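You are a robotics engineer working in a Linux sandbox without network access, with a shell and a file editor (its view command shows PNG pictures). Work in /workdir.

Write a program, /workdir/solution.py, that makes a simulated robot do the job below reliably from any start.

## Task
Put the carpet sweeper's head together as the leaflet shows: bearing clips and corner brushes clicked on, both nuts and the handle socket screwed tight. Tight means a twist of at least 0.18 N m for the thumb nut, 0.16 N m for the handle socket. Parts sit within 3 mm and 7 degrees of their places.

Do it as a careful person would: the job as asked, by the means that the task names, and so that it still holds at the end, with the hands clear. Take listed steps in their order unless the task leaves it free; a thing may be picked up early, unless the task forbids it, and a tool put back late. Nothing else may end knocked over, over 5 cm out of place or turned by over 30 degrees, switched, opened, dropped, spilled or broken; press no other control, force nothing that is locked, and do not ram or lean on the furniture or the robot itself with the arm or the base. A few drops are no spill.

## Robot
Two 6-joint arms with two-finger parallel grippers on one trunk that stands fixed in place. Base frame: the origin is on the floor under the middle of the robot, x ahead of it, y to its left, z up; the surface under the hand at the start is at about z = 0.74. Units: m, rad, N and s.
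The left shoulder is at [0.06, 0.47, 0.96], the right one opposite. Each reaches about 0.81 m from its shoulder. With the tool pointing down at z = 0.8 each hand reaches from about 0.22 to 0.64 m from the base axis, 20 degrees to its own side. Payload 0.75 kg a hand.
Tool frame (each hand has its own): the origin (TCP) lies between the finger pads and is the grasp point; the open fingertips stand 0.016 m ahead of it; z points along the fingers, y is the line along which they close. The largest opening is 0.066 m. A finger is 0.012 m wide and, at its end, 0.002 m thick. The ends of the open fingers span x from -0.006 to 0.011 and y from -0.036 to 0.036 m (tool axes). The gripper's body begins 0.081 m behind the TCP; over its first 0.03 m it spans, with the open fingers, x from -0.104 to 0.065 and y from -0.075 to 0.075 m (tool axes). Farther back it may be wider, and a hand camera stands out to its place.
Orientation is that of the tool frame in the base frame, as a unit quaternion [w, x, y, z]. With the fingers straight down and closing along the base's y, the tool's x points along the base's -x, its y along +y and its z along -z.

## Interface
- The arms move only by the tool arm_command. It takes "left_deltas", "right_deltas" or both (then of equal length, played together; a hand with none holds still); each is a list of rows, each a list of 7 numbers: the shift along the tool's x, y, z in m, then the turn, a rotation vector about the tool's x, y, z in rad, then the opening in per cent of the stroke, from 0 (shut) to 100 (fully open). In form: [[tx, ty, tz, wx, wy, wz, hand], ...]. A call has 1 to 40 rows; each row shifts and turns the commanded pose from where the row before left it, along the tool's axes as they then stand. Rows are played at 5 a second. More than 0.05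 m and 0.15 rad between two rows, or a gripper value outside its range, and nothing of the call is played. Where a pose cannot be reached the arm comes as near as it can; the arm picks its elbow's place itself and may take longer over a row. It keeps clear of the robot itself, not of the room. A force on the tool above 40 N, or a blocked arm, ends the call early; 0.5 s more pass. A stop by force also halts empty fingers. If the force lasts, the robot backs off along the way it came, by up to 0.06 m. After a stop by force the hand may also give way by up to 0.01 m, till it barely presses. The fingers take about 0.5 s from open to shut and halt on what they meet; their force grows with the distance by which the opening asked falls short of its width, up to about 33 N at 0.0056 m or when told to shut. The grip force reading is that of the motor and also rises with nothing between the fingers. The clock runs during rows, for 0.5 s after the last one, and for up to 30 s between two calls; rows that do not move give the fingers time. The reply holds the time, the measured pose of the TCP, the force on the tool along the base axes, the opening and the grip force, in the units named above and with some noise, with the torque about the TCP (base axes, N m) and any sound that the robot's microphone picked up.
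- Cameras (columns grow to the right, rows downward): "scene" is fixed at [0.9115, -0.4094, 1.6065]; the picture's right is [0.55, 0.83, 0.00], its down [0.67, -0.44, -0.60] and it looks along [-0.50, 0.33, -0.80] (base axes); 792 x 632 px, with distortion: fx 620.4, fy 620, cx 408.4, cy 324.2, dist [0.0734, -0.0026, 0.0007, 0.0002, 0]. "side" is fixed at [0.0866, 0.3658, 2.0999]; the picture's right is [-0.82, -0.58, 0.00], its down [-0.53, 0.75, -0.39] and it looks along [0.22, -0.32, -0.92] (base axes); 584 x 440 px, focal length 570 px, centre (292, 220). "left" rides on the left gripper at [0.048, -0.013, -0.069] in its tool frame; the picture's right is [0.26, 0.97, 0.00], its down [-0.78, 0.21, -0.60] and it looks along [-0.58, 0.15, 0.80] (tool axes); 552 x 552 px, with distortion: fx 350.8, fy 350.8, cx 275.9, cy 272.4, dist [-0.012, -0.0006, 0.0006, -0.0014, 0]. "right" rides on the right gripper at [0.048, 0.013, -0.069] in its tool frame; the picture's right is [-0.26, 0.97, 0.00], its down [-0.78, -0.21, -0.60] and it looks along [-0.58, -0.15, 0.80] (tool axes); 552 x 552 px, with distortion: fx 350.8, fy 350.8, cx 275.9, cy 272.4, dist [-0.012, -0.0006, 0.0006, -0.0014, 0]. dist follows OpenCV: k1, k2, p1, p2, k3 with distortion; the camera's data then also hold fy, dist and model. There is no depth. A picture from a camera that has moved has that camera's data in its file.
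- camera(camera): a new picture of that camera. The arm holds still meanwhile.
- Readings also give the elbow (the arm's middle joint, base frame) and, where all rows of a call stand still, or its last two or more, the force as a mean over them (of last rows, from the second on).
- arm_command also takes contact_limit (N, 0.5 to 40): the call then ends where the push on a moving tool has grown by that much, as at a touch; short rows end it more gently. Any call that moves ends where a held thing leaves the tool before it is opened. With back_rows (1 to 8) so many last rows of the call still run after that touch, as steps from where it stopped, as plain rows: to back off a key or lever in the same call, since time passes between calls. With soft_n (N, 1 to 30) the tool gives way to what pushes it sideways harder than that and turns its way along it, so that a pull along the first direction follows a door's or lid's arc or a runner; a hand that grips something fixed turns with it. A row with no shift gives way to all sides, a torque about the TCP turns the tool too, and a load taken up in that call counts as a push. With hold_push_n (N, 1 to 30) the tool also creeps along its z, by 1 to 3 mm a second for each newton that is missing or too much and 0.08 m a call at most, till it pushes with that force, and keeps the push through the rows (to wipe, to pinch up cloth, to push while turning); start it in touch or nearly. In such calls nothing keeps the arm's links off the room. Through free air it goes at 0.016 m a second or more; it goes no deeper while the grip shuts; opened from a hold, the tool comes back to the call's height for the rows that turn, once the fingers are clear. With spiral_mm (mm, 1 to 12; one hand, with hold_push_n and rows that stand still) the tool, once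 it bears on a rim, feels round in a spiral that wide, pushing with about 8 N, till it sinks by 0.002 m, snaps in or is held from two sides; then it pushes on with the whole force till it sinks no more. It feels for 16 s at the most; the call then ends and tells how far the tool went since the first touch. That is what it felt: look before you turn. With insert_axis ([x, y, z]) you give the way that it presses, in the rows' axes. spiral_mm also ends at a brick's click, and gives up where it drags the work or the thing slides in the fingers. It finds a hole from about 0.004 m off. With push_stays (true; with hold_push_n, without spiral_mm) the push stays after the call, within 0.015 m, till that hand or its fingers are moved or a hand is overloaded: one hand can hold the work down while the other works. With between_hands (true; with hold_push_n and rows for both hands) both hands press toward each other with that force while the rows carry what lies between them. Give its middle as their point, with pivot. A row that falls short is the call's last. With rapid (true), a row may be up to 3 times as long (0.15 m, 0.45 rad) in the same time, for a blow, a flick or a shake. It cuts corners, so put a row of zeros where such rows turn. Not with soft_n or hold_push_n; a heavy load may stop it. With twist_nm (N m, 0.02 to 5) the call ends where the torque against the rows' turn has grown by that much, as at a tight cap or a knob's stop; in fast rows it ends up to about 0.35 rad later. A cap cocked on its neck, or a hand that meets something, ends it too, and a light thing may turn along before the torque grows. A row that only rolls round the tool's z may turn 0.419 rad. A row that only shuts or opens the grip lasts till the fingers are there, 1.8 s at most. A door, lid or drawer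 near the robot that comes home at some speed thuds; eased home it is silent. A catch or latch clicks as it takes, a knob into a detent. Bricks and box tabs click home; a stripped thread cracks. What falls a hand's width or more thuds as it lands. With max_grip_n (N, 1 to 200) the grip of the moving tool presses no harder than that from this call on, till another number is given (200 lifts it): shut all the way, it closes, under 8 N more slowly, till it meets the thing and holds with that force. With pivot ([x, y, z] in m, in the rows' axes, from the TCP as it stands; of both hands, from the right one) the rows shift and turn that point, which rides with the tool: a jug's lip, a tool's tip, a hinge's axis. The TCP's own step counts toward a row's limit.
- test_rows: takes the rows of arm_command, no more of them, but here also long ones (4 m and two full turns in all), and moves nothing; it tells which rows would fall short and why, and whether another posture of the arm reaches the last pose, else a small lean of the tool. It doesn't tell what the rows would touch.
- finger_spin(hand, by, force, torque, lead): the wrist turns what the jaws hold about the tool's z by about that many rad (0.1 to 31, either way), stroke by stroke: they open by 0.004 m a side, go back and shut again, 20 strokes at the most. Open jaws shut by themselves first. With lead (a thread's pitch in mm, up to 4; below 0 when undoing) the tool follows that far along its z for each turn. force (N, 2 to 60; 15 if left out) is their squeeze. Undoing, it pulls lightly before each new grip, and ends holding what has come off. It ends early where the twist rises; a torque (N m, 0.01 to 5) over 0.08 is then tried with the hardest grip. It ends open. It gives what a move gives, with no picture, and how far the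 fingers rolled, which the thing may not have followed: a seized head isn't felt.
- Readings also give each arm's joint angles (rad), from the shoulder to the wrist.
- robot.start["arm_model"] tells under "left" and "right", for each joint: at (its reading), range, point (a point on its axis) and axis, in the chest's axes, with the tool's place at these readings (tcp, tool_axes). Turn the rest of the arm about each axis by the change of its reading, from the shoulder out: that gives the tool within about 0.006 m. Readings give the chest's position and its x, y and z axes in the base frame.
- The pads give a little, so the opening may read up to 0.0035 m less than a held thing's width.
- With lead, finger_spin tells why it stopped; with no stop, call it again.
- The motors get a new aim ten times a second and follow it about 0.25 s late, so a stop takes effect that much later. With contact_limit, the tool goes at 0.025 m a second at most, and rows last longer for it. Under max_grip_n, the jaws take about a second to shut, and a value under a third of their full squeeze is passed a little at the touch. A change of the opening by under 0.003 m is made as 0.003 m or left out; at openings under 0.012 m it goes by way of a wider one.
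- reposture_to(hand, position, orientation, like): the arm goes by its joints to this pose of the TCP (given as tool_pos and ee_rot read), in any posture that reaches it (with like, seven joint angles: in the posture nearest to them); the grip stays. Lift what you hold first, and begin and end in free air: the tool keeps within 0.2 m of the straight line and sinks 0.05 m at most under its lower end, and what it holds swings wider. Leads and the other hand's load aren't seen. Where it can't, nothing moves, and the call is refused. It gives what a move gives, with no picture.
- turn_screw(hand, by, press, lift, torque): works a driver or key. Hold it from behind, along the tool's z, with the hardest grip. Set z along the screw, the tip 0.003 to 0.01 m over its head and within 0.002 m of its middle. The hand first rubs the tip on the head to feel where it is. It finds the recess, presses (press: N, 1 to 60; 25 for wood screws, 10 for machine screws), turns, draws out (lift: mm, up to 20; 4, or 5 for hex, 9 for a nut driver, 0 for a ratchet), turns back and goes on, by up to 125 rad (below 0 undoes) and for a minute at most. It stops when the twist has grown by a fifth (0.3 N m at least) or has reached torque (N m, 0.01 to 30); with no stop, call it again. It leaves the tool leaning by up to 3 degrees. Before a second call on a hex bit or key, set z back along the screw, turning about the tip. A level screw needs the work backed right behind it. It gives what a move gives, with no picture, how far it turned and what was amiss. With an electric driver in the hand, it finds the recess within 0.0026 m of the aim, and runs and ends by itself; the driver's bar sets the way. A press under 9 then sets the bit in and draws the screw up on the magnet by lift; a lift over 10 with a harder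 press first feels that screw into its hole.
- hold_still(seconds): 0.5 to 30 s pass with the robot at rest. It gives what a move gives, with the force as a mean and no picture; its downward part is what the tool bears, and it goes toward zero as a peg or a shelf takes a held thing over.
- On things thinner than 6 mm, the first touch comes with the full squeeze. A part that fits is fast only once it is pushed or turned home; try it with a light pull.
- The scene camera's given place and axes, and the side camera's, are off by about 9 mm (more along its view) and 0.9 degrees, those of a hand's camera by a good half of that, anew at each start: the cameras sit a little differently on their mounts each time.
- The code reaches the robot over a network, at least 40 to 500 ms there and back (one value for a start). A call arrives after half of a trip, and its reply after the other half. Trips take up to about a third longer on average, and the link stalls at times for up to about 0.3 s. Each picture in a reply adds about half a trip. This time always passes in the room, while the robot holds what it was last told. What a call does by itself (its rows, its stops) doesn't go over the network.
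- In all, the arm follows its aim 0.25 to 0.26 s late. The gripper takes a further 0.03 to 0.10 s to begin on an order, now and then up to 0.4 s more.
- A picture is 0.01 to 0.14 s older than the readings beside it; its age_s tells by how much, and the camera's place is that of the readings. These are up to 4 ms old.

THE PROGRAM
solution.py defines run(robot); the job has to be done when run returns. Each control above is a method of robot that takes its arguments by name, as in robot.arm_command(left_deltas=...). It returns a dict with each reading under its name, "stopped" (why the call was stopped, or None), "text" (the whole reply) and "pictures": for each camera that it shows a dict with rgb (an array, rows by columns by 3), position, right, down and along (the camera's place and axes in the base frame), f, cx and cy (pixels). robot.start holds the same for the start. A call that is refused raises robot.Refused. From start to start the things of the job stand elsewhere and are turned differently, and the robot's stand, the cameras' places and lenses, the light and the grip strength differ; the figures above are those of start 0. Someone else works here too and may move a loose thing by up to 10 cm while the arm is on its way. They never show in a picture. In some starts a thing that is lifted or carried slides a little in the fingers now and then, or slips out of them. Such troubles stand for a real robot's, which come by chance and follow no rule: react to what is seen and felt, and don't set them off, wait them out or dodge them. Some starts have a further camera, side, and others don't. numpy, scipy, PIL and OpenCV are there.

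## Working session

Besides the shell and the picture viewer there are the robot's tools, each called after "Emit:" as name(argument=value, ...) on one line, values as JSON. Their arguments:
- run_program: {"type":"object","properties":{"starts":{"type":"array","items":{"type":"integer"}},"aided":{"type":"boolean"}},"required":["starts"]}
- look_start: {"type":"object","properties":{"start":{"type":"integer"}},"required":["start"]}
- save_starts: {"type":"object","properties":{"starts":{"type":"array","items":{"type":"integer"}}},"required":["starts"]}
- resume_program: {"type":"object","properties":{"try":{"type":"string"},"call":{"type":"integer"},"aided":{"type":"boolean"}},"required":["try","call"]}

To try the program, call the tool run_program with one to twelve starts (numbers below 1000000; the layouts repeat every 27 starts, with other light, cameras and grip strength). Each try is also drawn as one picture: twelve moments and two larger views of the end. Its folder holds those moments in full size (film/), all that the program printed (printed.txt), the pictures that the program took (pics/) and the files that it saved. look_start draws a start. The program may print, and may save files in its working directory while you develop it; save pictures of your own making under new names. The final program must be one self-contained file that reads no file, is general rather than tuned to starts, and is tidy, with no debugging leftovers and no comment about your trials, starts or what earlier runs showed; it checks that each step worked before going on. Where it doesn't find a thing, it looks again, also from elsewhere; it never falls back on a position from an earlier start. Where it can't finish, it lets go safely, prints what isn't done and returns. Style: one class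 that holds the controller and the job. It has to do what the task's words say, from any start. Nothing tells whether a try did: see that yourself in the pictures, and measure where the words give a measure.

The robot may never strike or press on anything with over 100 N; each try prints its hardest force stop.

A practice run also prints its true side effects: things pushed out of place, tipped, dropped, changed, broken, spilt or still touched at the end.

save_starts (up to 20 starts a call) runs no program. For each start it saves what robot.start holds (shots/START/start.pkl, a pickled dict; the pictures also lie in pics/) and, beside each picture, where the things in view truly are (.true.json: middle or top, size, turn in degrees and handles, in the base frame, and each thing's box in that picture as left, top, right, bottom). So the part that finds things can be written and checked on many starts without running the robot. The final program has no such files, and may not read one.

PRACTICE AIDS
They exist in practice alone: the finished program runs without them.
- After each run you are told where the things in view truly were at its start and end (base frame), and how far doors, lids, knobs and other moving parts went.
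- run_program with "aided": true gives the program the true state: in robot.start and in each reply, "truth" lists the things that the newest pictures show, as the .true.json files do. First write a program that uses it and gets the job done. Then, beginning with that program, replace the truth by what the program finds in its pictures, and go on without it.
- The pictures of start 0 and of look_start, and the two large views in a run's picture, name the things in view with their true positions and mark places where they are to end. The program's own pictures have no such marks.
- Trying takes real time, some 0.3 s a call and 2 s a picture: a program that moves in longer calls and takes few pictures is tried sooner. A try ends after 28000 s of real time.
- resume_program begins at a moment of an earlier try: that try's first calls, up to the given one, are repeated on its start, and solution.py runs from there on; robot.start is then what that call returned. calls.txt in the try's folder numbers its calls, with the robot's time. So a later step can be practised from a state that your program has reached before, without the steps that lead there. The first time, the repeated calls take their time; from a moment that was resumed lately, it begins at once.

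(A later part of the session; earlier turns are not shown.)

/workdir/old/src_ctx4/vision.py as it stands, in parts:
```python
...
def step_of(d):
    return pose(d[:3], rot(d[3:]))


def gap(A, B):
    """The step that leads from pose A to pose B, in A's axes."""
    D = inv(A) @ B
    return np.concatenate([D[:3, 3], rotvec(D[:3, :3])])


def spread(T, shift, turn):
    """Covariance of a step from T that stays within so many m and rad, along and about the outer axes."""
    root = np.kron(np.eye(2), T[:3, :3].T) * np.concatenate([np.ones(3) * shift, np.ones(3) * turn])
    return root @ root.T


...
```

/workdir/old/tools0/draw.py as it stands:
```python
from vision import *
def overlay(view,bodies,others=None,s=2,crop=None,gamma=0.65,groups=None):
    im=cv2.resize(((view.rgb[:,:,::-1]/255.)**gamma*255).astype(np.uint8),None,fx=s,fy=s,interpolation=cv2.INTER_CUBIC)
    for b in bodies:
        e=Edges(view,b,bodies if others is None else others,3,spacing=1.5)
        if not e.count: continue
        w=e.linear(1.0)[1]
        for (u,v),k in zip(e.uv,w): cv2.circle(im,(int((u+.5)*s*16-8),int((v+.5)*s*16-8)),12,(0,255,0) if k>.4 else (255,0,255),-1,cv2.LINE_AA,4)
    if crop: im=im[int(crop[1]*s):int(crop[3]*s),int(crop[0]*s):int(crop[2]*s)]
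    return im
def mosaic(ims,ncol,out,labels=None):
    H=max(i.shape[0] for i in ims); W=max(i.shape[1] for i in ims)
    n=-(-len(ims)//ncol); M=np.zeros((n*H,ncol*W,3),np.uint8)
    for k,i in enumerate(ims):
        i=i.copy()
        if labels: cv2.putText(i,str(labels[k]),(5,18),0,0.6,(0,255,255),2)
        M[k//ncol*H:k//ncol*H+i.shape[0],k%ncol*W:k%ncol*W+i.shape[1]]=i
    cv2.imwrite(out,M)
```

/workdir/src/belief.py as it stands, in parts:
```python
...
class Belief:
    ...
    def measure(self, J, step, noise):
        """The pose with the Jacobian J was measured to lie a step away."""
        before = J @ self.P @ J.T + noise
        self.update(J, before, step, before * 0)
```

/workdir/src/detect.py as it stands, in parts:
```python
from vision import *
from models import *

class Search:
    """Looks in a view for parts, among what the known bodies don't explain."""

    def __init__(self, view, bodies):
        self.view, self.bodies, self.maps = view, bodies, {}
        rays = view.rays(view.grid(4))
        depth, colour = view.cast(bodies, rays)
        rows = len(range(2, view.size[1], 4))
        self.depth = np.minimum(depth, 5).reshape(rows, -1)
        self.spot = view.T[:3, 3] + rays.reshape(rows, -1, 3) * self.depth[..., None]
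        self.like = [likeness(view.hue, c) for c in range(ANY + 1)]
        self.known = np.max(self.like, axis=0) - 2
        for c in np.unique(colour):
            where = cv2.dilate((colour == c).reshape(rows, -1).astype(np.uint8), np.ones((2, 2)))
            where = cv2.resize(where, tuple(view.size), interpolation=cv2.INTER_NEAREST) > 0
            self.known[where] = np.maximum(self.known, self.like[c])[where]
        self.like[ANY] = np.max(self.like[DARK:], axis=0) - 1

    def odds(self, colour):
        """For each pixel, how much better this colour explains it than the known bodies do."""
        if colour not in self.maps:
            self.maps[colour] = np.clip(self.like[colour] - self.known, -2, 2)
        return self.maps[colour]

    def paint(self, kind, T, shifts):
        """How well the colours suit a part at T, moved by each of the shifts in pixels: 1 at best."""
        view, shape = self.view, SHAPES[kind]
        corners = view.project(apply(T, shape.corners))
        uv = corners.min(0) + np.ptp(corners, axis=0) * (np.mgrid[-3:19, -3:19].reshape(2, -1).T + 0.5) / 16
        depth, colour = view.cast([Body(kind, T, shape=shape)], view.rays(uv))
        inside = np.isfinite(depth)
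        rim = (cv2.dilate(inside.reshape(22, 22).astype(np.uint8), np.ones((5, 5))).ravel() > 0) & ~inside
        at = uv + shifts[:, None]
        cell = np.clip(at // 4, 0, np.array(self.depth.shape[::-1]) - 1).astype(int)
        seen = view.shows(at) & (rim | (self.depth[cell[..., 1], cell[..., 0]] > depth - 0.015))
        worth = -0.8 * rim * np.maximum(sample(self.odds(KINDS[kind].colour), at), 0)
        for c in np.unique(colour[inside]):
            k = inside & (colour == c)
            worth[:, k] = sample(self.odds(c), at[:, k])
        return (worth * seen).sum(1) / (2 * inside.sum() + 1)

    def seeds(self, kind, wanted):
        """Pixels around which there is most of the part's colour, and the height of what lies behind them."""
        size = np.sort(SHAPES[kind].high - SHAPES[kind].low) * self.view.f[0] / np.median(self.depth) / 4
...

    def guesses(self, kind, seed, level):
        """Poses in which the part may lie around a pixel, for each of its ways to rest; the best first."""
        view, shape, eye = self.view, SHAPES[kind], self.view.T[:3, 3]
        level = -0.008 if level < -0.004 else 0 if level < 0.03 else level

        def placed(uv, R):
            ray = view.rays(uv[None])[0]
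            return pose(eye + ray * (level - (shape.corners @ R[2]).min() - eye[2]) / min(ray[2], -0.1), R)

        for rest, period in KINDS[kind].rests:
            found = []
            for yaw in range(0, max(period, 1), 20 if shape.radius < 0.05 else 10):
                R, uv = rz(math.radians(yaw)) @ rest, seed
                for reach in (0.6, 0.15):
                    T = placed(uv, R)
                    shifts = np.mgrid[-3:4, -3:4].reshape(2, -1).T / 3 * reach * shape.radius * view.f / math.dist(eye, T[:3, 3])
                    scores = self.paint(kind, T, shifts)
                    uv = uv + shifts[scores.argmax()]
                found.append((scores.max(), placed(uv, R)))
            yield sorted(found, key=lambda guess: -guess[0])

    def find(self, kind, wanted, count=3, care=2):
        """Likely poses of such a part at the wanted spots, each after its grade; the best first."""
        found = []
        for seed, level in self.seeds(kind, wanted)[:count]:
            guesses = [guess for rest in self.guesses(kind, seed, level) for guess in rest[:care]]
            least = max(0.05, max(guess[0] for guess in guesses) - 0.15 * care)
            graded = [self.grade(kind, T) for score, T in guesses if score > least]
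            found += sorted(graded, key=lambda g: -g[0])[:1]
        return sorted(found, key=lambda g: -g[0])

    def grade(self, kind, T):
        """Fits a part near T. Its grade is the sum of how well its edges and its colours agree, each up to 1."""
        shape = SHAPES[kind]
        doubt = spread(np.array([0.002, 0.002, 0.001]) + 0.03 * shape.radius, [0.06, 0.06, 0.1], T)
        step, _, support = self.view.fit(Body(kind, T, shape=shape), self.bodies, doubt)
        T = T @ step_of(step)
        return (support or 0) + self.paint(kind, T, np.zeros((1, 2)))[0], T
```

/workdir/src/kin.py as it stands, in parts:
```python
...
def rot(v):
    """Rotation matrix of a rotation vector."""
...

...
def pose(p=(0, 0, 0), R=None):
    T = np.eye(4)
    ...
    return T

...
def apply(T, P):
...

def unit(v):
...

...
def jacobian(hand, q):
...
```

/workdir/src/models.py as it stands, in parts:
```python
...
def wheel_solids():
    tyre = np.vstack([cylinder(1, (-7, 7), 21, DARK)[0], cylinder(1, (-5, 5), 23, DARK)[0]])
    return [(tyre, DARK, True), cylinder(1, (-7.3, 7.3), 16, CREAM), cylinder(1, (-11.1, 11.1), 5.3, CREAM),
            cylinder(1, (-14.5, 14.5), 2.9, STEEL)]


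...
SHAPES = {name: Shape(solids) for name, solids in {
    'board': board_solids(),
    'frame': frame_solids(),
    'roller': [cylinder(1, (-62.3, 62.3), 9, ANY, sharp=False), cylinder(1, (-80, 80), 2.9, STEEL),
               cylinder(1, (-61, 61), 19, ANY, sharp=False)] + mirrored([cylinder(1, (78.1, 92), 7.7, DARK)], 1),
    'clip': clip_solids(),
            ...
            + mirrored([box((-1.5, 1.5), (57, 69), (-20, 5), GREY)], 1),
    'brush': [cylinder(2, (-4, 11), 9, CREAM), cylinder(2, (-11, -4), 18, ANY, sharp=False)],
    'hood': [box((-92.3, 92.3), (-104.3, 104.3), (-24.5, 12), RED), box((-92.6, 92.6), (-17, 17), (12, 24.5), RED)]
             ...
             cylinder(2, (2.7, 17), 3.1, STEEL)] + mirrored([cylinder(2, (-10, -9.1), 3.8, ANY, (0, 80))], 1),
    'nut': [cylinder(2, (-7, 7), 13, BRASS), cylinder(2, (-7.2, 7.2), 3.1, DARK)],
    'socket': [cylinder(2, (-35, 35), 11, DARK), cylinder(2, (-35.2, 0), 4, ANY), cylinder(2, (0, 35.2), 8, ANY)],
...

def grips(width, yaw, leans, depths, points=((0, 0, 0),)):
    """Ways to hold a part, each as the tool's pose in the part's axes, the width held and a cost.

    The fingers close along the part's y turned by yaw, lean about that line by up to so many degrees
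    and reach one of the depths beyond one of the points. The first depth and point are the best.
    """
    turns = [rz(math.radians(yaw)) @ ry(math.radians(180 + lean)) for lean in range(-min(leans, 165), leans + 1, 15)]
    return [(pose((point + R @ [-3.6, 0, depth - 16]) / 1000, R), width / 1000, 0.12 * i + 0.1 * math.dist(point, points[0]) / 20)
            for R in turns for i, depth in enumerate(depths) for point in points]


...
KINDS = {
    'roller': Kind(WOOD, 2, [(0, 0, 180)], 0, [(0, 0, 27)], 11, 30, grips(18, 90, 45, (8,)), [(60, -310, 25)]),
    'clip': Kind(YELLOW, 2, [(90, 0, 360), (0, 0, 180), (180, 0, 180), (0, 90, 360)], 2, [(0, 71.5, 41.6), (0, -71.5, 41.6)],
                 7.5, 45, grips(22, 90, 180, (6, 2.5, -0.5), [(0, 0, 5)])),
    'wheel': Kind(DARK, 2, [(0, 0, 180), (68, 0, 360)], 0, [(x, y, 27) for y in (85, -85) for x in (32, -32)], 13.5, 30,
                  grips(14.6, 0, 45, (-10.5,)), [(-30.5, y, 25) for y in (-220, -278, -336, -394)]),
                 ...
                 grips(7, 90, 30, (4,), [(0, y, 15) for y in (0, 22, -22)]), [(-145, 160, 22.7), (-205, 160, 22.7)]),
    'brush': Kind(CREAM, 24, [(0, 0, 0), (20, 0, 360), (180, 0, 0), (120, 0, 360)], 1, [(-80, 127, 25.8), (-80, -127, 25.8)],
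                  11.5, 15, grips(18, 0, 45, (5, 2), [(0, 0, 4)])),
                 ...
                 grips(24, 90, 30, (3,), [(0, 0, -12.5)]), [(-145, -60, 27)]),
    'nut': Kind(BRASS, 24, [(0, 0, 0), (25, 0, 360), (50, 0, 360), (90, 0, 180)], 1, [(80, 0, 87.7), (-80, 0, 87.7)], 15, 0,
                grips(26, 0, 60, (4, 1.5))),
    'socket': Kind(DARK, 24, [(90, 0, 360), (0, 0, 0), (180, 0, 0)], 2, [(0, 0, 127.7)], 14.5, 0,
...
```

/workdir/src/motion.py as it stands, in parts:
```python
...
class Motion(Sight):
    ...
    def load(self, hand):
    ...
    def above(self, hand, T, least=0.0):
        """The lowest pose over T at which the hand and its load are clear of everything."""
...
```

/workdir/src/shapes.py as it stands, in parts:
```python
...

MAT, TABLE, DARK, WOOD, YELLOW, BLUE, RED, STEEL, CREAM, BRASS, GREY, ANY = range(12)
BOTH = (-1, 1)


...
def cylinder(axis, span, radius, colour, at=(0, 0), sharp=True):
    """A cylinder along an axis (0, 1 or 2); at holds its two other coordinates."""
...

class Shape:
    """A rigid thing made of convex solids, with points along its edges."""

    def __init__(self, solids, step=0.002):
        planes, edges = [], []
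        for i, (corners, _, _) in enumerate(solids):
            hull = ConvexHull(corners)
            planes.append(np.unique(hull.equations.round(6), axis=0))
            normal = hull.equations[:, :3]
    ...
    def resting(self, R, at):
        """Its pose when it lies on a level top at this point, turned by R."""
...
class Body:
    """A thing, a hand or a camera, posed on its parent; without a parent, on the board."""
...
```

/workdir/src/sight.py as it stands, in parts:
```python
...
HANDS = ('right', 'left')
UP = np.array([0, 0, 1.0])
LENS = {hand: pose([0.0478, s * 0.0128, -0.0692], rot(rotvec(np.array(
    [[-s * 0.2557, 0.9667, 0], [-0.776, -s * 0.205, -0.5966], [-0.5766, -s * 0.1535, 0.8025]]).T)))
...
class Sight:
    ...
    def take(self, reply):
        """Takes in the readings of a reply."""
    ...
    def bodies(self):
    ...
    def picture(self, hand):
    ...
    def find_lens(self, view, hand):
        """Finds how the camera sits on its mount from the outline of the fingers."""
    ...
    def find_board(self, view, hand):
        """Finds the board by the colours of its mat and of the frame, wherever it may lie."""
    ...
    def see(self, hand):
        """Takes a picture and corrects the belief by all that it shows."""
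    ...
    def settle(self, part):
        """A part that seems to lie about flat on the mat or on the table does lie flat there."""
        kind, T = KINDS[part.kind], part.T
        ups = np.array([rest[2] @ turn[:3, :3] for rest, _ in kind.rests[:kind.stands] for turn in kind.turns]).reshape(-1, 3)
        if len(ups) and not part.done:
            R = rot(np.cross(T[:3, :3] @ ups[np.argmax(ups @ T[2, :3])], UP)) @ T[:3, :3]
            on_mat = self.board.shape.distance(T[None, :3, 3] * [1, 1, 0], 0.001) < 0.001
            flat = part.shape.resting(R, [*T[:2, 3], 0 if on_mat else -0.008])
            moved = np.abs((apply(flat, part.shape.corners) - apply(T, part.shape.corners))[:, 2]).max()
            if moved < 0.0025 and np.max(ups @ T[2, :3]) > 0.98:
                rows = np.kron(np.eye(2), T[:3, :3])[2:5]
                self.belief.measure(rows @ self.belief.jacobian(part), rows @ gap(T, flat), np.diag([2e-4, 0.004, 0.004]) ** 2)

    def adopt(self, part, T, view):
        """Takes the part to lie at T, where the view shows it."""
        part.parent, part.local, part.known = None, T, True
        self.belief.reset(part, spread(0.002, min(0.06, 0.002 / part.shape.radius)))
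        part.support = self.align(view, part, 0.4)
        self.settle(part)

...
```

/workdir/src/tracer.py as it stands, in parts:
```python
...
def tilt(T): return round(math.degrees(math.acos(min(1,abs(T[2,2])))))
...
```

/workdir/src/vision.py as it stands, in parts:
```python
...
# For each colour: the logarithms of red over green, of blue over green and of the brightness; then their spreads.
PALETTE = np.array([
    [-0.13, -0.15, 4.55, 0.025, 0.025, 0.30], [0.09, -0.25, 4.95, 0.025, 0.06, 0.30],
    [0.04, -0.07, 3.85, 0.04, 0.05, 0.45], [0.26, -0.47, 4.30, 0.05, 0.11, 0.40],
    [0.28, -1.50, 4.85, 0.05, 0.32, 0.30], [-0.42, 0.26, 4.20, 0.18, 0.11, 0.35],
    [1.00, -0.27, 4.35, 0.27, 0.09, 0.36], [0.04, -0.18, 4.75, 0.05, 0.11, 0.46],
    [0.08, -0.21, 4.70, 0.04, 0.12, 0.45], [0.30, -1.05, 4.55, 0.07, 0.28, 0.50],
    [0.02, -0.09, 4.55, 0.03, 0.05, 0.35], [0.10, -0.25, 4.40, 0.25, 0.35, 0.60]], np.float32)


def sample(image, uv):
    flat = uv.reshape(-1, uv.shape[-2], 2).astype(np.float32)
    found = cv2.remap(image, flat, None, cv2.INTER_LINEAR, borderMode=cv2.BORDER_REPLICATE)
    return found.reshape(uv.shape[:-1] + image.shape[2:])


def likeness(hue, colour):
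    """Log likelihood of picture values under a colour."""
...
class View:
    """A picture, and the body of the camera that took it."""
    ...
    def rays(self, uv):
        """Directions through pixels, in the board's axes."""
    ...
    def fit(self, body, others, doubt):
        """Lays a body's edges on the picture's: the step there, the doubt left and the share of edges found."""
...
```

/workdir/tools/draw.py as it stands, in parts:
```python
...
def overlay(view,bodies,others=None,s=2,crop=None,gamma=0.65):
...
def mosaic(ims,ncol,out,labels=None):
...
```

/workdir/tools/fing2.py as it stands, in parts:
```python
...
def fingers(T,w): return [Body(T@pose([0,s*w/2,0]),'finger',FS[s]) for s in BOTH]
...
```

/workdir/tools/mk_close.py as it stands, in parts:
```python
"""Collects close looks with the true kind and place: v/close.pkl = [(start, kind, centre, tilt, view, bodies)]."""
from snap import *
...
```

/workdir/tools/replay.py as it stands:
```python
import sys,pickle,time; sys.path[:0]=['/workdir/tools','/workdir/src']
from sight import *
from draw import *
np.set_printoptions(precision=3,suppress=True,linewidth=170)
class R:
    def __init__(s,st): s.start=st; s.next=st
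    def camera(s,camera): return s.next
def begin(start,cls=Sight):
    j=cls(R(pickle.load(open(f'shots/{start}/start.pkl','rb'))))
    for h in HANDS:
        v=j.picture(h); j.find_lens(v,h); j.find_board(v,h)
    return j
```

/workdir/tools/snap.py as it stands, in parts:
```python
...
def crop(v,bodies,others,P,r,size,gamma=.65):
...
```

```bash
cd /workdir; export OMP_NUM_THREADS=1; python - <<'E'
s=open('src/vision.py').read()
a=s.index("PALETTE ="); b=s.index("def sample")
s=s[:a]+'''PALETTE = np.array([
    [-0.13, -0.15, 4.55, 0.025, 0.025, 0.30], [0.09, -0.25, 4.95, 0.025, 0.06, 0.30],
    [0.04, -0.08, 3.85, 0.04, 0.06, 0.45], [0.26, -0.47, 4.30, 0.05, 0.11, 0.40],
    [0.28, -1.30, 4.75, 0.05, 0.40, 0.33], [-0.42, 0.26, 4.20, 0.18, 0.11, 0.35],
    [1.00, -0.27, 4.35, 0.27, 0.09, 0.36], [0.04, -0.18, 4.75, 0.05, 0.11, 0.46],
    [0.08, -0.22, 4.90, 0.035, 0.09, 0.45], [0.28, -1.05, 4.60, 0.07, 0.28, 0.50],
    [0.02, -0.09, 4.55, 0.03, 0.05, 0.35], [0.10, -0.25, 4.40, 0.25, 0.35, 0.60],
    [0.10, -0.60, 5.35, 0.09, 0.20, 0.15]], np.float32)


'''+s[b:]
open('src/vision.py','w').write(s)
s=open('src/shapes.py').read()
s=s.replace("GREY, ANY = range(12)","GREY, ANY, GLARE = range(13)")
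open('src/shapes.py','w').write(s)
s=open('src/models.py').read()
s=s.replace("cylinder(2, (-11, -4), 18, ANY, sharp=False)","cylinder(2, (-11, -4), 18, DARK, sharp=False)")
open('src/models.py','w').write(s)
s=open('src/detect.py').read()
s=s.replace('''        self.known = np.max(self.like, axis=0) - 2
''','''        for c in (YELLOW, BRASS):
            self.like[c] = np.maximum(self.like[c], likeness(view.hue, GLARE))
        self.known = np.max(self.like, axis=0) - 2
''')
a=s.index("    def grade(")
s=s[:a]+'''    def grade(self, kind, T):
        """Fits a part near T. Its grade is the sum of how well its edges and its colours agree, each up to 1.

        Lying flat on the mat or the table is likelier than any other pose.
        """
        shape, flat = SHAPES[kind], lying_flat(kind, T, 0.004)
        slack = 0.002 + 0.03 * shape.radius
        tries = [(T, spread([slack, slack, slack], [0.08, 0.08, 0.1], T), 0.15)]
        if flat is not None:
            tries.append((flat, spread([slack, slack, 6e-4], [0.008, 0.008, 0.1], flat), 0))
        graded = []
        for T, doubt, odd in tries:
            step, _, support = self.view.fit(Body(kind, T, shape=shape), self.bodies, doubt)
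            T = T @ step_of(step)
            graded.append(((support or 0) + self.paint(kind, T, np.zeros((1, 2)))[0] - odd, T))
        return max(graded, key=lambda g: g[0])
'''
s=s.replace('''class Search:''','''def lying_flat(kind, T, within):
    """The pose in which a part near T lies flat on the mat or on the table; None if that is too far from T."""
    shape, rests = SHAPES[kind], KINDS[kind].rests[:KINDS[kind].stands]
    ups = np.array([rest[2] @ turn[:3, :3] for rest, _ in rests for turn in KINDS[kind].turns]).reshape(-1, 3)
    if np.max(ups @ T[2, :3], initial=0) > 0.98:
        R = rot(np.cross(T[:3, :3] @ ups[np.argmax(ups @ T[2, :3])], UP)) @ T[:3, :3]
        flat = shape.resting(R, [*T[:2, 3], 0 if on_mat(T[:3, 3]) > 0 else -0.008])
        if np.abs(apply(flat - T, shape.corners)[:, 2]).max() < within:
            return flat


class Search:''')
s=s.replace('''        level = -0.008 if level < -0.004 else 0 if level < 0.03 else level

        def placed(uv, R):
            ray = view.rays(uv[None])[0]
            return pose(eye + ray * (level - (shape.corners @ R[2]).min() - eye[2]) / min(ray[2], -0.1), R)
''','''
        def placed(uv, R):
            ray = view.rays(uv[None])[0]
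            for top in (0, -0.008) if level < 0.03 else (level,):
                point = eye + ray * (top - (shape.corners @ R[2]).min() - eye[2]) / min(ray[2], -0.1)
                if on_mat(point) > 0:
                    break
            return pose(point, R)
''')
open('src/detect.py','w').write(s)
s=open('src/models.py').read()
s=s.replace('''def grips(width''','''def on_mat(P):
    """How far inside the mat's edge points lie, as seen from above."""
    board = SHAPES['board']
    return np.minimum(P - board.low, board.high - P)[..., :2].min(-1)


def grips(width''')
open('src/models.py','w').write(s)
s=open('src/shapes.py').read()
s=s.replace("BOTH = (-1, 1)\n","BOTH, UP = (-1, 1), np.array([0, 0, 1.0])\n")
open('src/shapes.py','w').write(s)
s=open('src/sight.py').read()
s=s.replace("UP = np.array([0, 0, 1.0])\n","")
a=s.index("        kind, T = KINDS[part.kind], part.T"); b=s.index("    def adopt")
s=s[:a]+'''        flat = lying_flat(part.kind, part.T, 0.0025)
        if flat is not None:
            rows = np.kron(np.eye(2), flat[:3, :3])[2:5]
            self.belief.measure(rows @ self.belief.jacobian(part), rows @ gap(part.T, flat), np.diag([2e-4, 0.004, 0.004]) ** 2)

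'''+s[b:]
open('src/sight.py','w').write(s)
E
cat > tools/t_close.py <<'E'
from snap import *
D=load('v/close.pkl'); ims=[];lab=[]; want=sys.argv[1].split(','); rows=[]
for i,(s,k,c,t,pic,T,B) in enumerate(D):
    if k not in want: continue
    v=View(pic,Body('l',T)); S=Search(v,B); r=SHAPES[k.strip('?')].radius
    near=lambda P: np.linalg.norm((P-c)[...,:2],axis=-1)<r+.02
    F=sorted([(g,o,M) for o in (('clip','nut','brush') if r<.035 else (k.strip('?'),)) for g,M in S.find(o,near,2,3)[:1]],key=lambda f:-f[0])
    ob=math.degrees(math.acos(unit(T[:3,3]-c)[2]))
    if not F: print(i,s,k,'nothing'); F=[(0,k.strip('?'),pose(c))]
    g,o,M=F[0]; bad=(o!=k.strip('?') or g<1.05 or (t>=0 and (math.dist(M[:3,3],c)>.003 or abs(tilt(M)-t)>8)))
    rows.append(f'{g:.2f}/{F[1][0] if len(F)>1 else 0:.2f}')
    if bad: print(i,s,k,'t',t,'ob %.0f d %.0f'%(ob,math.dist(T[:3,3],c)*1e3),*[f'{o} {g:.2f}' for g,o,M in F],(M[:3,3]-c)*1e3,tilt(M))
    if bad or len(sys.argv)>2: ims.append(crop(v,[Body(o,M,shape=SHAPES[o])],B,c,r*1.4,200)); lab.append(f'{i} {o} {g:.2f}')
print(*rows)
if ims: mosaic(ims,min(7,len(ims)),f'v/{want[0].strip("?")}.png',lab)
E
(python tools/t_close.py clip,pan,hood > /tmp/a &  python tools/t_close.py brush,nut,?nut,?clip,?brush > /tmp/b; wait); cat /tmp/a /tmp/b
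```

```text
60 5 pan t 20 ob 3 d 221 pan 1.43 [-1.   0.5 -4.9] 0
73 7 pan t 0 ob 1 d 222 pan 1.72 [70.4  0.  -0.8] 1
74 7 pan t 0 ob 1 d 220 pan 1.71 [-70.    0.3  -0.6] 1
84 8 clip nothing
84 8 clip t 90 ob 52 d 476 clip 0.00 [0. 0. 0.] 0
1.54/0.60 1.61/0.00 1.23/0.00 1.65/0.60 1.62/0.49 1.28/1.02 1.72/0.00 1.61/0.60 1.71/0.64 1.52/0.78 1.57/0.00 1.47/0.87 1.66/0.69 1.45/0.69 1.73/0.67 1.57/1.04 1.72/0.66 1.73/0.60 1.72/0.00 1.59/0.00 1.66/0.00 1.74/0.94 1.72/0.50 1.43/0.00 1.68/0.00 1.67/0.00 1.73/0.60 1.70/0.65 1.74/0.93 1.72/0.00 1.71/0.00 1.59/0.00 1.67/1.04 1.56/0.00 0.00/0.00 1.52/0.81 1.63/0.00 1.61/0.00
0 0 nut t 50 ob 32 d 168 nut 0.88 clip 0.57 [ 1.1 -1.9  2.3] 49
4 0 brush t 0 ob 21 d 172 brush 0.92 [-0.5 -0.  -0.1] 0
7 1 brush t 18 ob 20 d 176 brush 0.81 [-1.1 -0.1 -5. ] 0
10 2 nut t 41 ob 32 d 167 nut 1.03 clip 0.39 [-1.4 -1.   2.6] 49
20 6 nut t 14 ob 32 d 167 nut 1.19 clip 0.47 [-2.8  1.9 -2. ] 0
24 6 brush t 19 ob 37 d 174 brush 1.07 [ 1.5  0.1 -5. ] 0
25 8 nut t 0 ob 32 d 170 nut 0.59 clip 0.33 [ 6.3 12.2  0.3] 0
30 13 nut t 46 ob 31 d 173 nut 1.03 clip 0.65 [ 0.1 -2.   2.6] 48
38 20 brush t 24 ob 29 d 170 brush 0.77 [-0.4 -0.5 -1.9] 20
44 0 ?brush nothing
44 0 ?brush t -1 ob 13 d 169 brush 0.00 [0. 0. 0.] 0
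46 0 ?brush nothing
46 0 ?brush t -1 ob 17 d 208 brush 0.00 [0. 0. 0.] 0
47 0 nut t 50 ob 1 d 158 nut 1.07 clip 0.26 brush 0.09 [-1.4 -0.2 -4.7] 0
57 5 ?clip t -1 ob 1 d 155 nut 1.39 clip 0.81 brush 0.69 [-0.2  3.8 -6.9] 0
64 5 ?brush nothing
64 5 ?brush t -1 ob 64 d 518 brush 0.00 [0. 0. 0.] 0
65 5 ?brush t -1 ob 1 d 163 brush 0.29 [-30.8  -4.3  -0.1] 60
80 8 ?brush nothing
80 8 ?brush t -1 ob 2 d 162 brush 0.00 [0. 0. 0.] 0
87 8 ?nut t -1 ob 1 d 155 nut 1.03 clip 0.77 [-0.1  0.   0.3] 0
88 8 ?nut t -1 ob 0 d 154 nut 0.88 [ 0.6 12.4 -0.5] 88
0.88/0.57 1.24/0.00 0.92/0.00 1.06/0.80 0.81/0.00 1.32/0.00 1.03/0.39 1.22/0.00 1.14/0.00 1.25/0.84 1.20/0.00 1.29/0.00 1.19/0.47 1.37/0.00 1.07/0.00 0.59/0.33 1.25/0.00 1.30/0.00 1.03/0.65 1.17/0.00 1.34/0.00 1.30/0.86 0.77/0.00 1.30/0.00 1.59/0.71 0.00/0.00 1.30/0.00 0.00/0.00 1.07/0.26 1.36/0.74 1.35/0.74 1.23/0.00 1.21/0.00 1.39/0.81 1.66/0.78 1.71/0.82 0.00/0.00 0.29/0.00 1.22/0.00 1.59/0.71 1.59/0.74 1.21/0.00 0.00/0.00 1.40/0.65 1.37/0.73 1.25/0.00 1.03/0.77 0.88/0.00 1.64/0.84 1.61/0.71
```

View /workdir/v/brush.png

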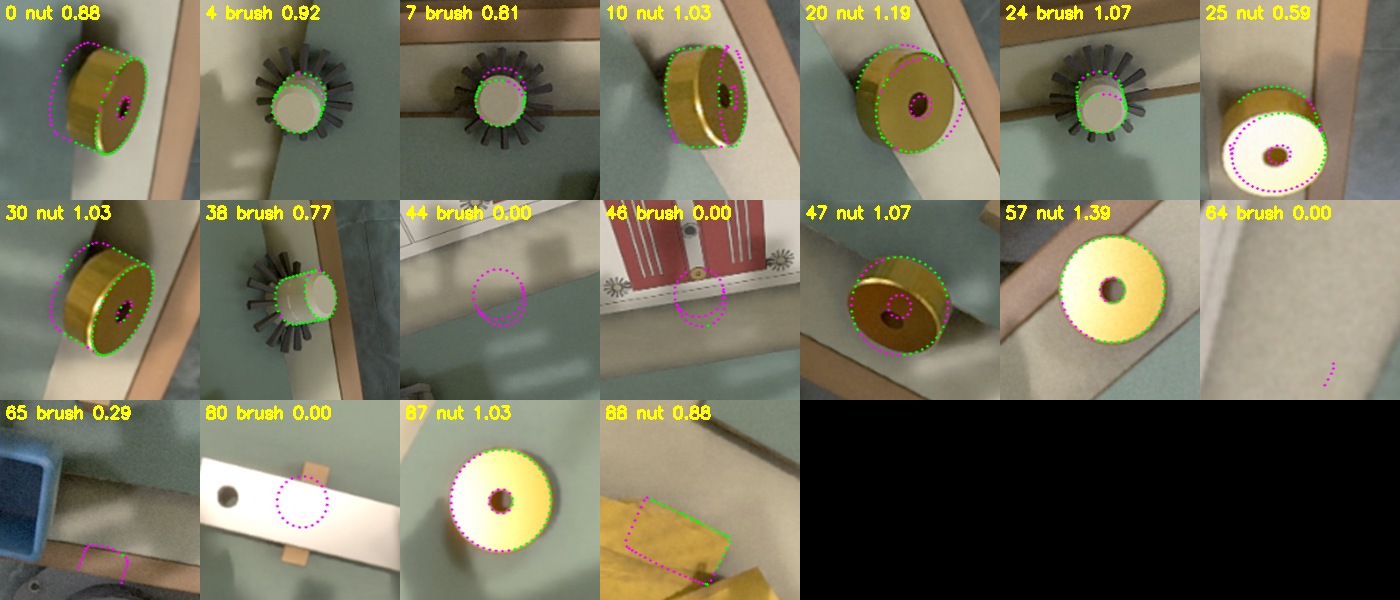

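```bash
cd /workdir; export OMP_NUM_THREADS=1; python - <<'E'
s=open('src/detect.py').read()
a=s.index("    def guesses(")
s=s[:a]+'''    def guesses(self, kind, seed, level):
        """Poses in which the part may lie around a pixel, for each of its ways to rest or to lean; the best first."""
        view, shape, eye = self.view, SHAPES[kind], self.view.T[:3, 3]

        def placed(uv, R, tops):
            ray = view.rays(uv[None])[0]
            for top in tops:
                point = eye + ray * (top - (shape.corners @ R[2]).min() - eye[2]) / min(ray[2], -0.1)
                if on_mat(point) > 0:
                    break
            return pose(point, R)

        ways = [(rest, period, np.eye(3), (0, -0.008) if level < 0.03 else (level,)) for rest, period in KINDS[kind].rests]
        point = placed(seed, ways[0][0], (0,))[:3, 3]
        if abs(on_mat(point) + shape.radius / 3) < 0.6 * shape.radius + 0.006:
            outward = unit([on_mat(point) - on_mat(point + 1e-4 * axis) for axis in np.eye(3)])
            most = math.asin(min(0.8, 0.02 / shape.radius))
            ways += [(*ways[0][:2], rot(np.cross(UP, outward) * tilt), (-0.008,)) for tilt in np.linspace(most, 0.1, int(most / 0.14) + 1)]
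        for rest, period, lean, tops in ways:
            found = []
            for yaw in range(0, max(period, 1), 20 if shape.radius < 0.05 else 10):
                R, uv = lean @ rz(math.radians(yaw)) @ rest, seed
                for reach in (0.6, 0.15):
                    T = placed(uv, R, tops)
                    shifts = np.mgrid[-3:4, -3:4].reshape(2, -1).T / 3 * reach * shape.radius * view.f / math.dist(eye, T[:3, 3])
                    scores = self.paint(kind, T, shifts)
                    uv = uv + shifts[scores.argmax()]
                found.append((scores.max(), placed(uv, R, tops)))
            yield sorted(found, key=lambda guess: -guess[0])

    def find(self, kind, wanted, count=3, care=2):
        """Likely poses of such a part at the wanted spots, each after its grade; the best first."""
        found = []
        for seed, level in self.seeds(kind, wanted)[:count]:
            guesses = [guess for way in self.guesses(kind, seed, level) for guess in way[:care]]
            least = max(0.03, max(guess[0] for guess in guesses) - 0.15 * care)
            graded = [self.grade(kind, T) for score, T in guesses if score > least]
            found += sorted(graded, key=lambda g: -g[0])[:care - 1]
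        return sorted(found, key=lambda g: -g[0])

    def grade(self, kind, T):
        """Fits a part near T. Its grade is the sum of how well its edges and its colours agree, each up to 1.

        Away from the mat's edge, lying flat is likelier than any other pose.
        """
        shape, flat = SHAPES[kind], lying_flat(kind, T, 0.002)
        slack, edgy = 0.002 + 0.03 * shape.radius, abs(on_mat(T[:3, 3])) < shape.radius
        tries = [(T, spread([slack, slack, 0.0015], [0.07, 0.07, 0.1], T), 0.03 if edgy else 0.15)]
        if flat is not None:
            tries.append((flat, spread([slack, slack, 6e-4], [0.008, 0.008, 0.1], flat), 0))
        graded = []
        for T, doubt, odd in tries:
            step, _, support = self.view.fit(Body(kind, T, shape=shape), self.bodies, doubt)
            T = T @ step_of(step)
            graded.append(((support or 0) + self.paint(kind, T, np.zeros((1, 2)))[0] - odd, T))
        return max(graded, key=lambda g: g[0])
'''
s=s.replace('''        self.view, self.bodies, self.maps = view, bodies, {}
''','''        self.view, self.bodies, self.maps = copy.copy(view), [Body(body.kind, body.T, shape=body.shape) for body in bodies], {}
        self.view.lens = Body('lens', view.T)
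''').replace("from vision import *","import copy\nfrom vision import *").replace("worth = -0.8 * rim","worth = -1.3 * rim")
open('src/detect.py','w').write(s)
s=open('src/models.py').read()
s=s.replace("[(0, 0, 0), (20, 0, 360), (180, 0, 0), (120, 0, 360)]","[(0, 0, 0), (180, 0, 0), (120, 0, 360)]").replace("[(0, 0, 0), (25, 0, 360), (50, 0, 360), (90, 0, 180)]","[(0, 0, 0), (90, 0, 180)]")
open('src/models.py','w').write(s)
E
sed -i 's/g<1.05/g<1.0/' tools/t_close.py
(python tools/t_close.py pan,hood,clip > /tmp/a &  python tools/t_close.py brush,nut,?nut > /tmp/b; wait); cat /tmp/a /tmp/b
```

```text
73 7 pan t 0 ob 1 d 222 pan 1.72 [70.4  0.  -0.8] 1
74 7 pan t 0 ob 1 d 220 pan 1.71 [-70.    0.3  -0.6] 1
84 8 clip nothing
84 8 clip t 90 ob 52 d 476 clip 0.00 [0. 0. 0.] 0
1.54/0.52 1.60/0.00 1.23/0.00 1.68/0.70 1.60/0.43 1.25/0.82 1.71/0.00 1.61/0.50 1.69/0.57 1.52/0.61 1.56/0.00 1.47/0.71 1.65/0.60 1.45/0.54 1.73/0.61 1.57/0.89 1.72/0.60 1.73/0.53 1.70/0.00 1.59/0.00 1.65/0.00 1.73/0.81 1.71/0.44 1.62/0.00 1.67/0.00 1.67/0.00 1.72/0.53 1.69/0.58 1.73/0.73 1.72/0.00 1.71/0.00 1.59/0.00 1.67/0.92 1.56/0.00 0.00/0.00 1.49/0.69 1.60/0.00 1.58/0.00
0 0 nut t 50 ob 32 d 168 nut 1.02 clip 0.75 [ 0.8 -1.8  2.3] 52
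4 0 brush t 0 ob 21 d 172 brush 0.91 [-0.  -0.2 -0.4] 2
10 2 nut t 41 ob 32 d 167 nut 1.13 clip 0.58 [ 0.4 -1.8  2.6] 43
14 2 brush t 0 ob 29 d 168 brush 1.15 [-2.5 -0.1 -5.1] 2
25 8 nut t 0 ob 32 d 170 nut 0.61 clip 0.30 [ 6.6 11.3  2.1] 4
30 13 nut t 46 ob 31 d 173 nut 1.14 clip 0.75 [ 0.1 -2.1  2.7] 47
38 20 brush t 24 ob 29 d 170 brush 0.87 [-0.7 -0.6 -2.3] 19
88 8 ?nut t -1 ob 0 d 154 nut 0.62 [ 0.6 12.4 -0.8] 88
1.02/0.75 1.24/0.00 0.91/0.00 1.03/0.76 1.00/0.00 1.32/0.00 1.13/0.58 1.22/0.00 1.15/0.00 1.23/0.80 1.19/0.00 1.28/0.00 1.34/0.59 1.36/0.00 1.07/0.00 0.61/0.30 1.25/0.00 1.29/0.00 1.14/0.75 1.16/0.00 1.34/0.00 1.29/0.82 0.87/0.00 1.30/0.00 1.59/0.68 1.30/0.00 1.17/0.22 1.35/0.64 1.35/0.60 1.23/0.00 1.20/0.00 1.64/0.70 1.69/0.76 1.22/0.00 1.58/0.66 1.57/0.69 1.21/0.00 1.39/0.62 1.37/0.58 1.25/0.00 1.03/0.60 0.62/0.00 1.63/0.73 1.61/0.58
```

```bash
cd /workdir; export OMP_NUM_THREADS=1; cat > /tmp/d.py <<'E'
import sys; sys.path[:0]=['/workdir/tools']
from snap import *
D=load('v/close.pkl'); ims=[];lab=[]
for i,(s,k,c,t,pic,T,B) in enumerate(D):
    ob=math.degrees(math.acos(unit(T[:3,3]-c)[2]))
    if k=='nut' and (ob>15 or t>0) and i!=25 or i in (38,24):
        v=View(pic,Body('l',T)); ims.append(crop(v,[],B,c,.021,300,.5)); lab.append(f'{i} t{t} ob{ob:.0f}')
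mosaic(ims[:10],5,'v/a.png',lab)
E
python /tmp/d.py
```

```text
(no output)
```

View /workdir/v/a.png

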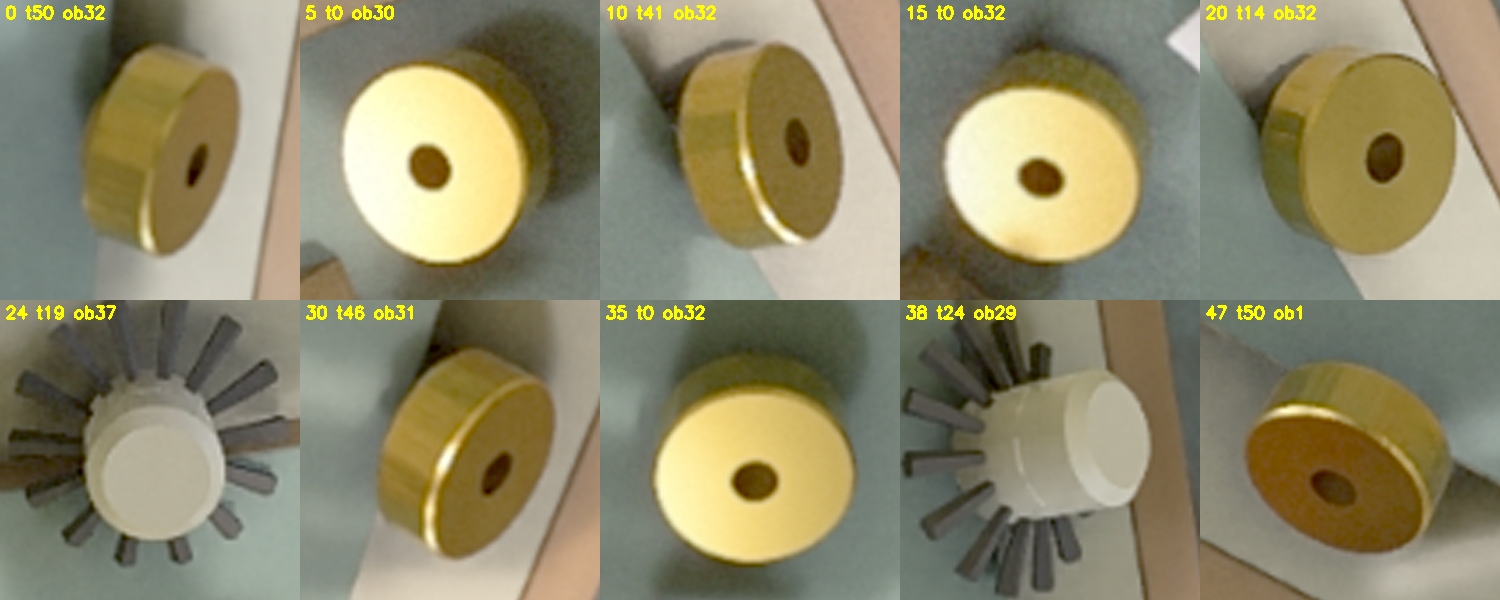

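```bash
cd /workdir; export OMP_NUM_THREADS=1; python - <<'E'
s=open('src/models.py').read()
s=s.replace("'nut': [cylinder(2, (-7, 7), 13, BRASS), cylinder(2, (-7.2, 7.2), 3.1, DARK)],","'nut': [cylinder(2, (-3, 6.8), 13, BRASS), cylinder(2, (-7, -3), 8, BRASS), cylinder(2, (-7.1, 7), 2.9, ANY)],")
s=s.replace("""'brush': [cylinder(2, (-4, 11), 9, CREAM), cylinder(2, (-11, -4), 18, DARK, sharp=False)],""","""'brush': [cylinder(2, (-5, 9.6), 9, CREAM), cylinder(2, (9.6, 11), 7.6, CREAM), cylinder(2, (-11, -5), 18, DARK, sharp=False)],""")
s=s.replace("grips(26, 0, 60, (4, 1.5))","grips(26, 0, 60, (5, 2), [(0, 0, 2)])").replace("[(0, 0, 0), (90, 0, 180)], 1","[(0, 0, 0), (90, 0, 360), (180, 0, 0)], 1")
open('src/models.py','w').write(s)
E
(python tools/t_close.py brush 1 > /tmp/a &  python tools/t_close.py nut,?nut 1 > /tmp/b; wait); cat /tmp/a /tmp/b; python - <<'E'
import cv2,numpy as np
a,b=cv2.imread('/workdir/v/brush.png'),cv2.imread('/workdir/v/nut.png'); cv2.imwrite('/workdir/v/a.png',np.vstack([a[:400],b[:400]]))
E
```

```text
4 0 brush t 0 ob 21 d 172 brush 0.76 [ 0.4 -0.1  0. ] 0
7 1 brush t 18 ob 20 d 176 brush 0.83 [ 0.3 -0.4 -3.1] 13
24 6 brush t 19 ob 37 d 174 brush 1.00 [ 0.8 -0.  -0.9] 16
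38 20 brush t 24 ob 29 d 170 brush 0.76 [-0.5 -0.5 -0.5] 21
1.14/0.00 0.76/0.00 0.83/0.00 1.21/0.00 1.09/0.00 1.02/0.00 1.02/0.00 1.15/0.00 1.22/0.00 1.00/0.00 1.11/0.00 1.09/0.00 1.02/0.00 1.23/0.00 0.76/0.00 1.21/0.00 1.02/0.00 1.05/0.00 1.03/0.00 1.07/0.00 1.03/0.00 1.09/0.00
25 8 nut t 0 ob 32 d 170 nut 0.64 clip 0.30 [ 6.7 10.   1.8] 6
88 8 ?nut t -1 ob 0 d 154 nut 0.63 [ 0.6 12.2 -0.9] 88
1.56/0.75 1.25/0.76 1.66/0.58 1.46/0.80 1.63/0.59 0.64/0.30 1.63/0.75 1.55/0.82 1.71/0.68 1.63/0.22 1.49/0.64 1.49/0.60 1.68/0.70 1.69/0.76 1.70/0.66 1.64/0.69 1.53/0.62 1.50/0.58 1.21/0.60 0.63/0.00 1.68/0.73 1.70/0.58
```

View /workdir/v/a.png

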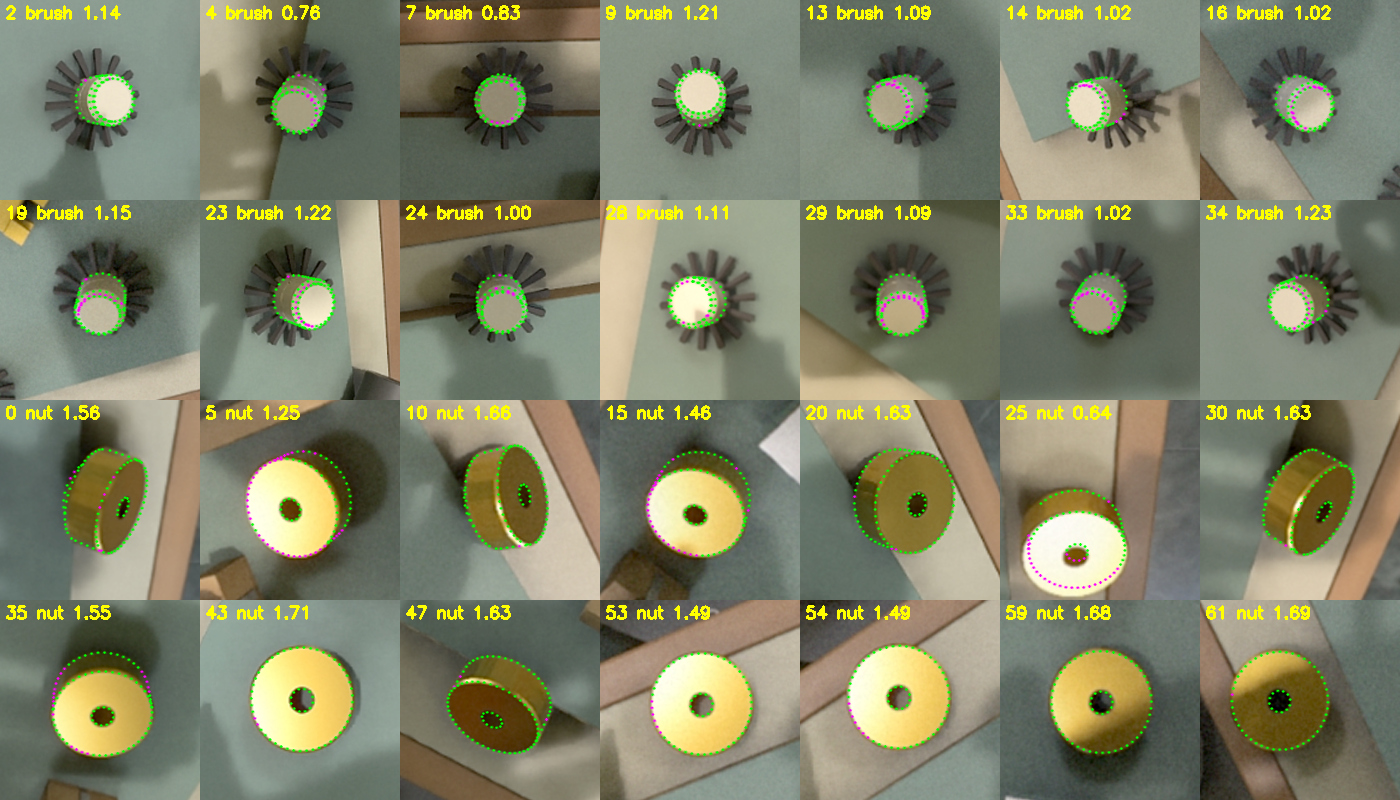

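```bash
cd /workdir; export OMP_NUM_THREADS=1; python - <<'E'
s=open('src/models.py').read()
s=s.replace("""'brush': [cylinder(2, (-5, 9.6), 9, CREAM), cylinder(2, (9.6, 11), 7.6, CREAM), cylinder(2, (-11, -5), 18, DARK, sharp=False)],""","""'brush': [hull(cylinder(2, (-5, 9.3), 9, CREAM), cylinder(2, (-5, 11), 7.8, CREAM)), cylinder(2, (-11, -5), 17, BRISTLE, sharp=False)],""")
s=s.replace("""    tyre = np.vstack([cylinder(1, (-7, 7), 21, DARK)[0], cylinder(1, (-5, 5), 23, DARK)[0]])
    return [(tyre, DARK, True), cylinder(1, (-7.3, 7.3), 16, CREAM), cylinder(1, (-11.1, 11.1), 5.3, CREAM),
            cylinder(1, (-14.5, 14.5), 2.9, STEEL)]""","""    return [hull(cylinder(1, (-7, 7), 21, DARK), cylinder(1, (-5, 5), 23, DARK)), cylinder(1, (-7.3, 7.3), 16, CREAM),
            cylinder(1, (-11.1, 11.1), 5.3, CREAM), cylinder(1, (-14.5, 14.5), 2.9, STEEL)]""")
open('src/models.py','w').write(s)
s=open('src/shapes.py').read()
s=s.replace("GREY, ANY, GLARE = range(13)","GREY, ANY, BRISTLE, GLARE = range(14)")
s=s.replace('''class Shape:''','''def hull(a, b):
    return np.vstack([a[0], b[0]]), *a[1:]


class Shape:''')
open('src/shapes.py','w').write(s)
s=open('src/vision.py').read()
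s=s.replace("    [0.10, -0.60, 5.35, 0.09, 0.20, 0.15]]","    [0.04, -0.12, 3.75, 0.05, 0.07, 0.40], [0.10, -0.60, 5.35, 0.09, 0.20, 0.15]]")
open('src/vision.py','w').write(s)
s=open('src/detect.py').read()
s=s.replace("for c in range(ANY + 1)]","for c in range(GLARE)]").replace("np.clip(self.like[colour] - self.known, -2, 2)","np.clip(self.like[colour] - self.known, 0 if colour == BRISTLE else -2, 2)")
open('src/detect.py','w').write(s)
E
python tools/t_close.py brush,?brush > /tmp/a & cat > /tmp/d.py <<'E'
import sys; sys.path[:0]=['/workdir/tools']
from snap import *
from replay import R
start,log=pickle.load(open('runs/015_start8/log.pkl','rb')); j=Sight(R(start)); n=0; ims=[]
al=Sight.align
def a(s,v,b,*k):
    r=al(s,v,b,*k); print(b.kind,r and round(r,2),end=' '); return r
Sight.align=a
for e in log:
    if e['name']!='camera': j.take(e['r']); continue
    j.robot.next=e['r']; h=e['kw']['camera']; n+=1; print('\n',h,end=' ')
    if n<=2: v=j.picture(h); j.find_lens(v,h); j.find_board(v,h)
    else: v=j.see(h)
    if h=='left': ims.append(overlay(v,[j.board,j.frame,*j.fingers[h]],j.bodies(),s=.7))
mosaic(ims[:4],4,'v/a.png')
E
python /tmp/d.py | grep left; wait; grep -v "?" /tmp/a
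```

```text
 left finger 0.52 finger 0.59 board 0.65 frame 0.6 
 left finger 0.71 finger 0.79 board 0.58 frame 0.7 
 left finger 0.6 finger 0.76 board 0.61 frame None 
 left finger 0.67 finger 0.8 board 0.67 frame None 
7 1 brush t 18 ob 20 d 176 brush 1.16 [ 0.6  2.8 -3.3] 60
14 2 brush t 0 ob 29 d 168 brush 1.31 [-3.5  0.1 -5.3] 3
1.41/0.00 1.08/0.00 1.16/0.00 1.42/0.00 1.31/0.00 1.31/0.00 1.26/0.00 1.43/0.00 1.48/0.00 1.22/0.00 1.31/0.00 1.37/0.00 1.23/0.00 1.48/0.00 1.02/0.00 1.50/0.00 0.00/0.00 1.27/0.00 0.00/0.00 1.28/0.00 1.28/0.00 0.00/0.00 0.46/0.00 1.32/0.00 1.25/0.00 0.00/0.00 1.30/0.00
```

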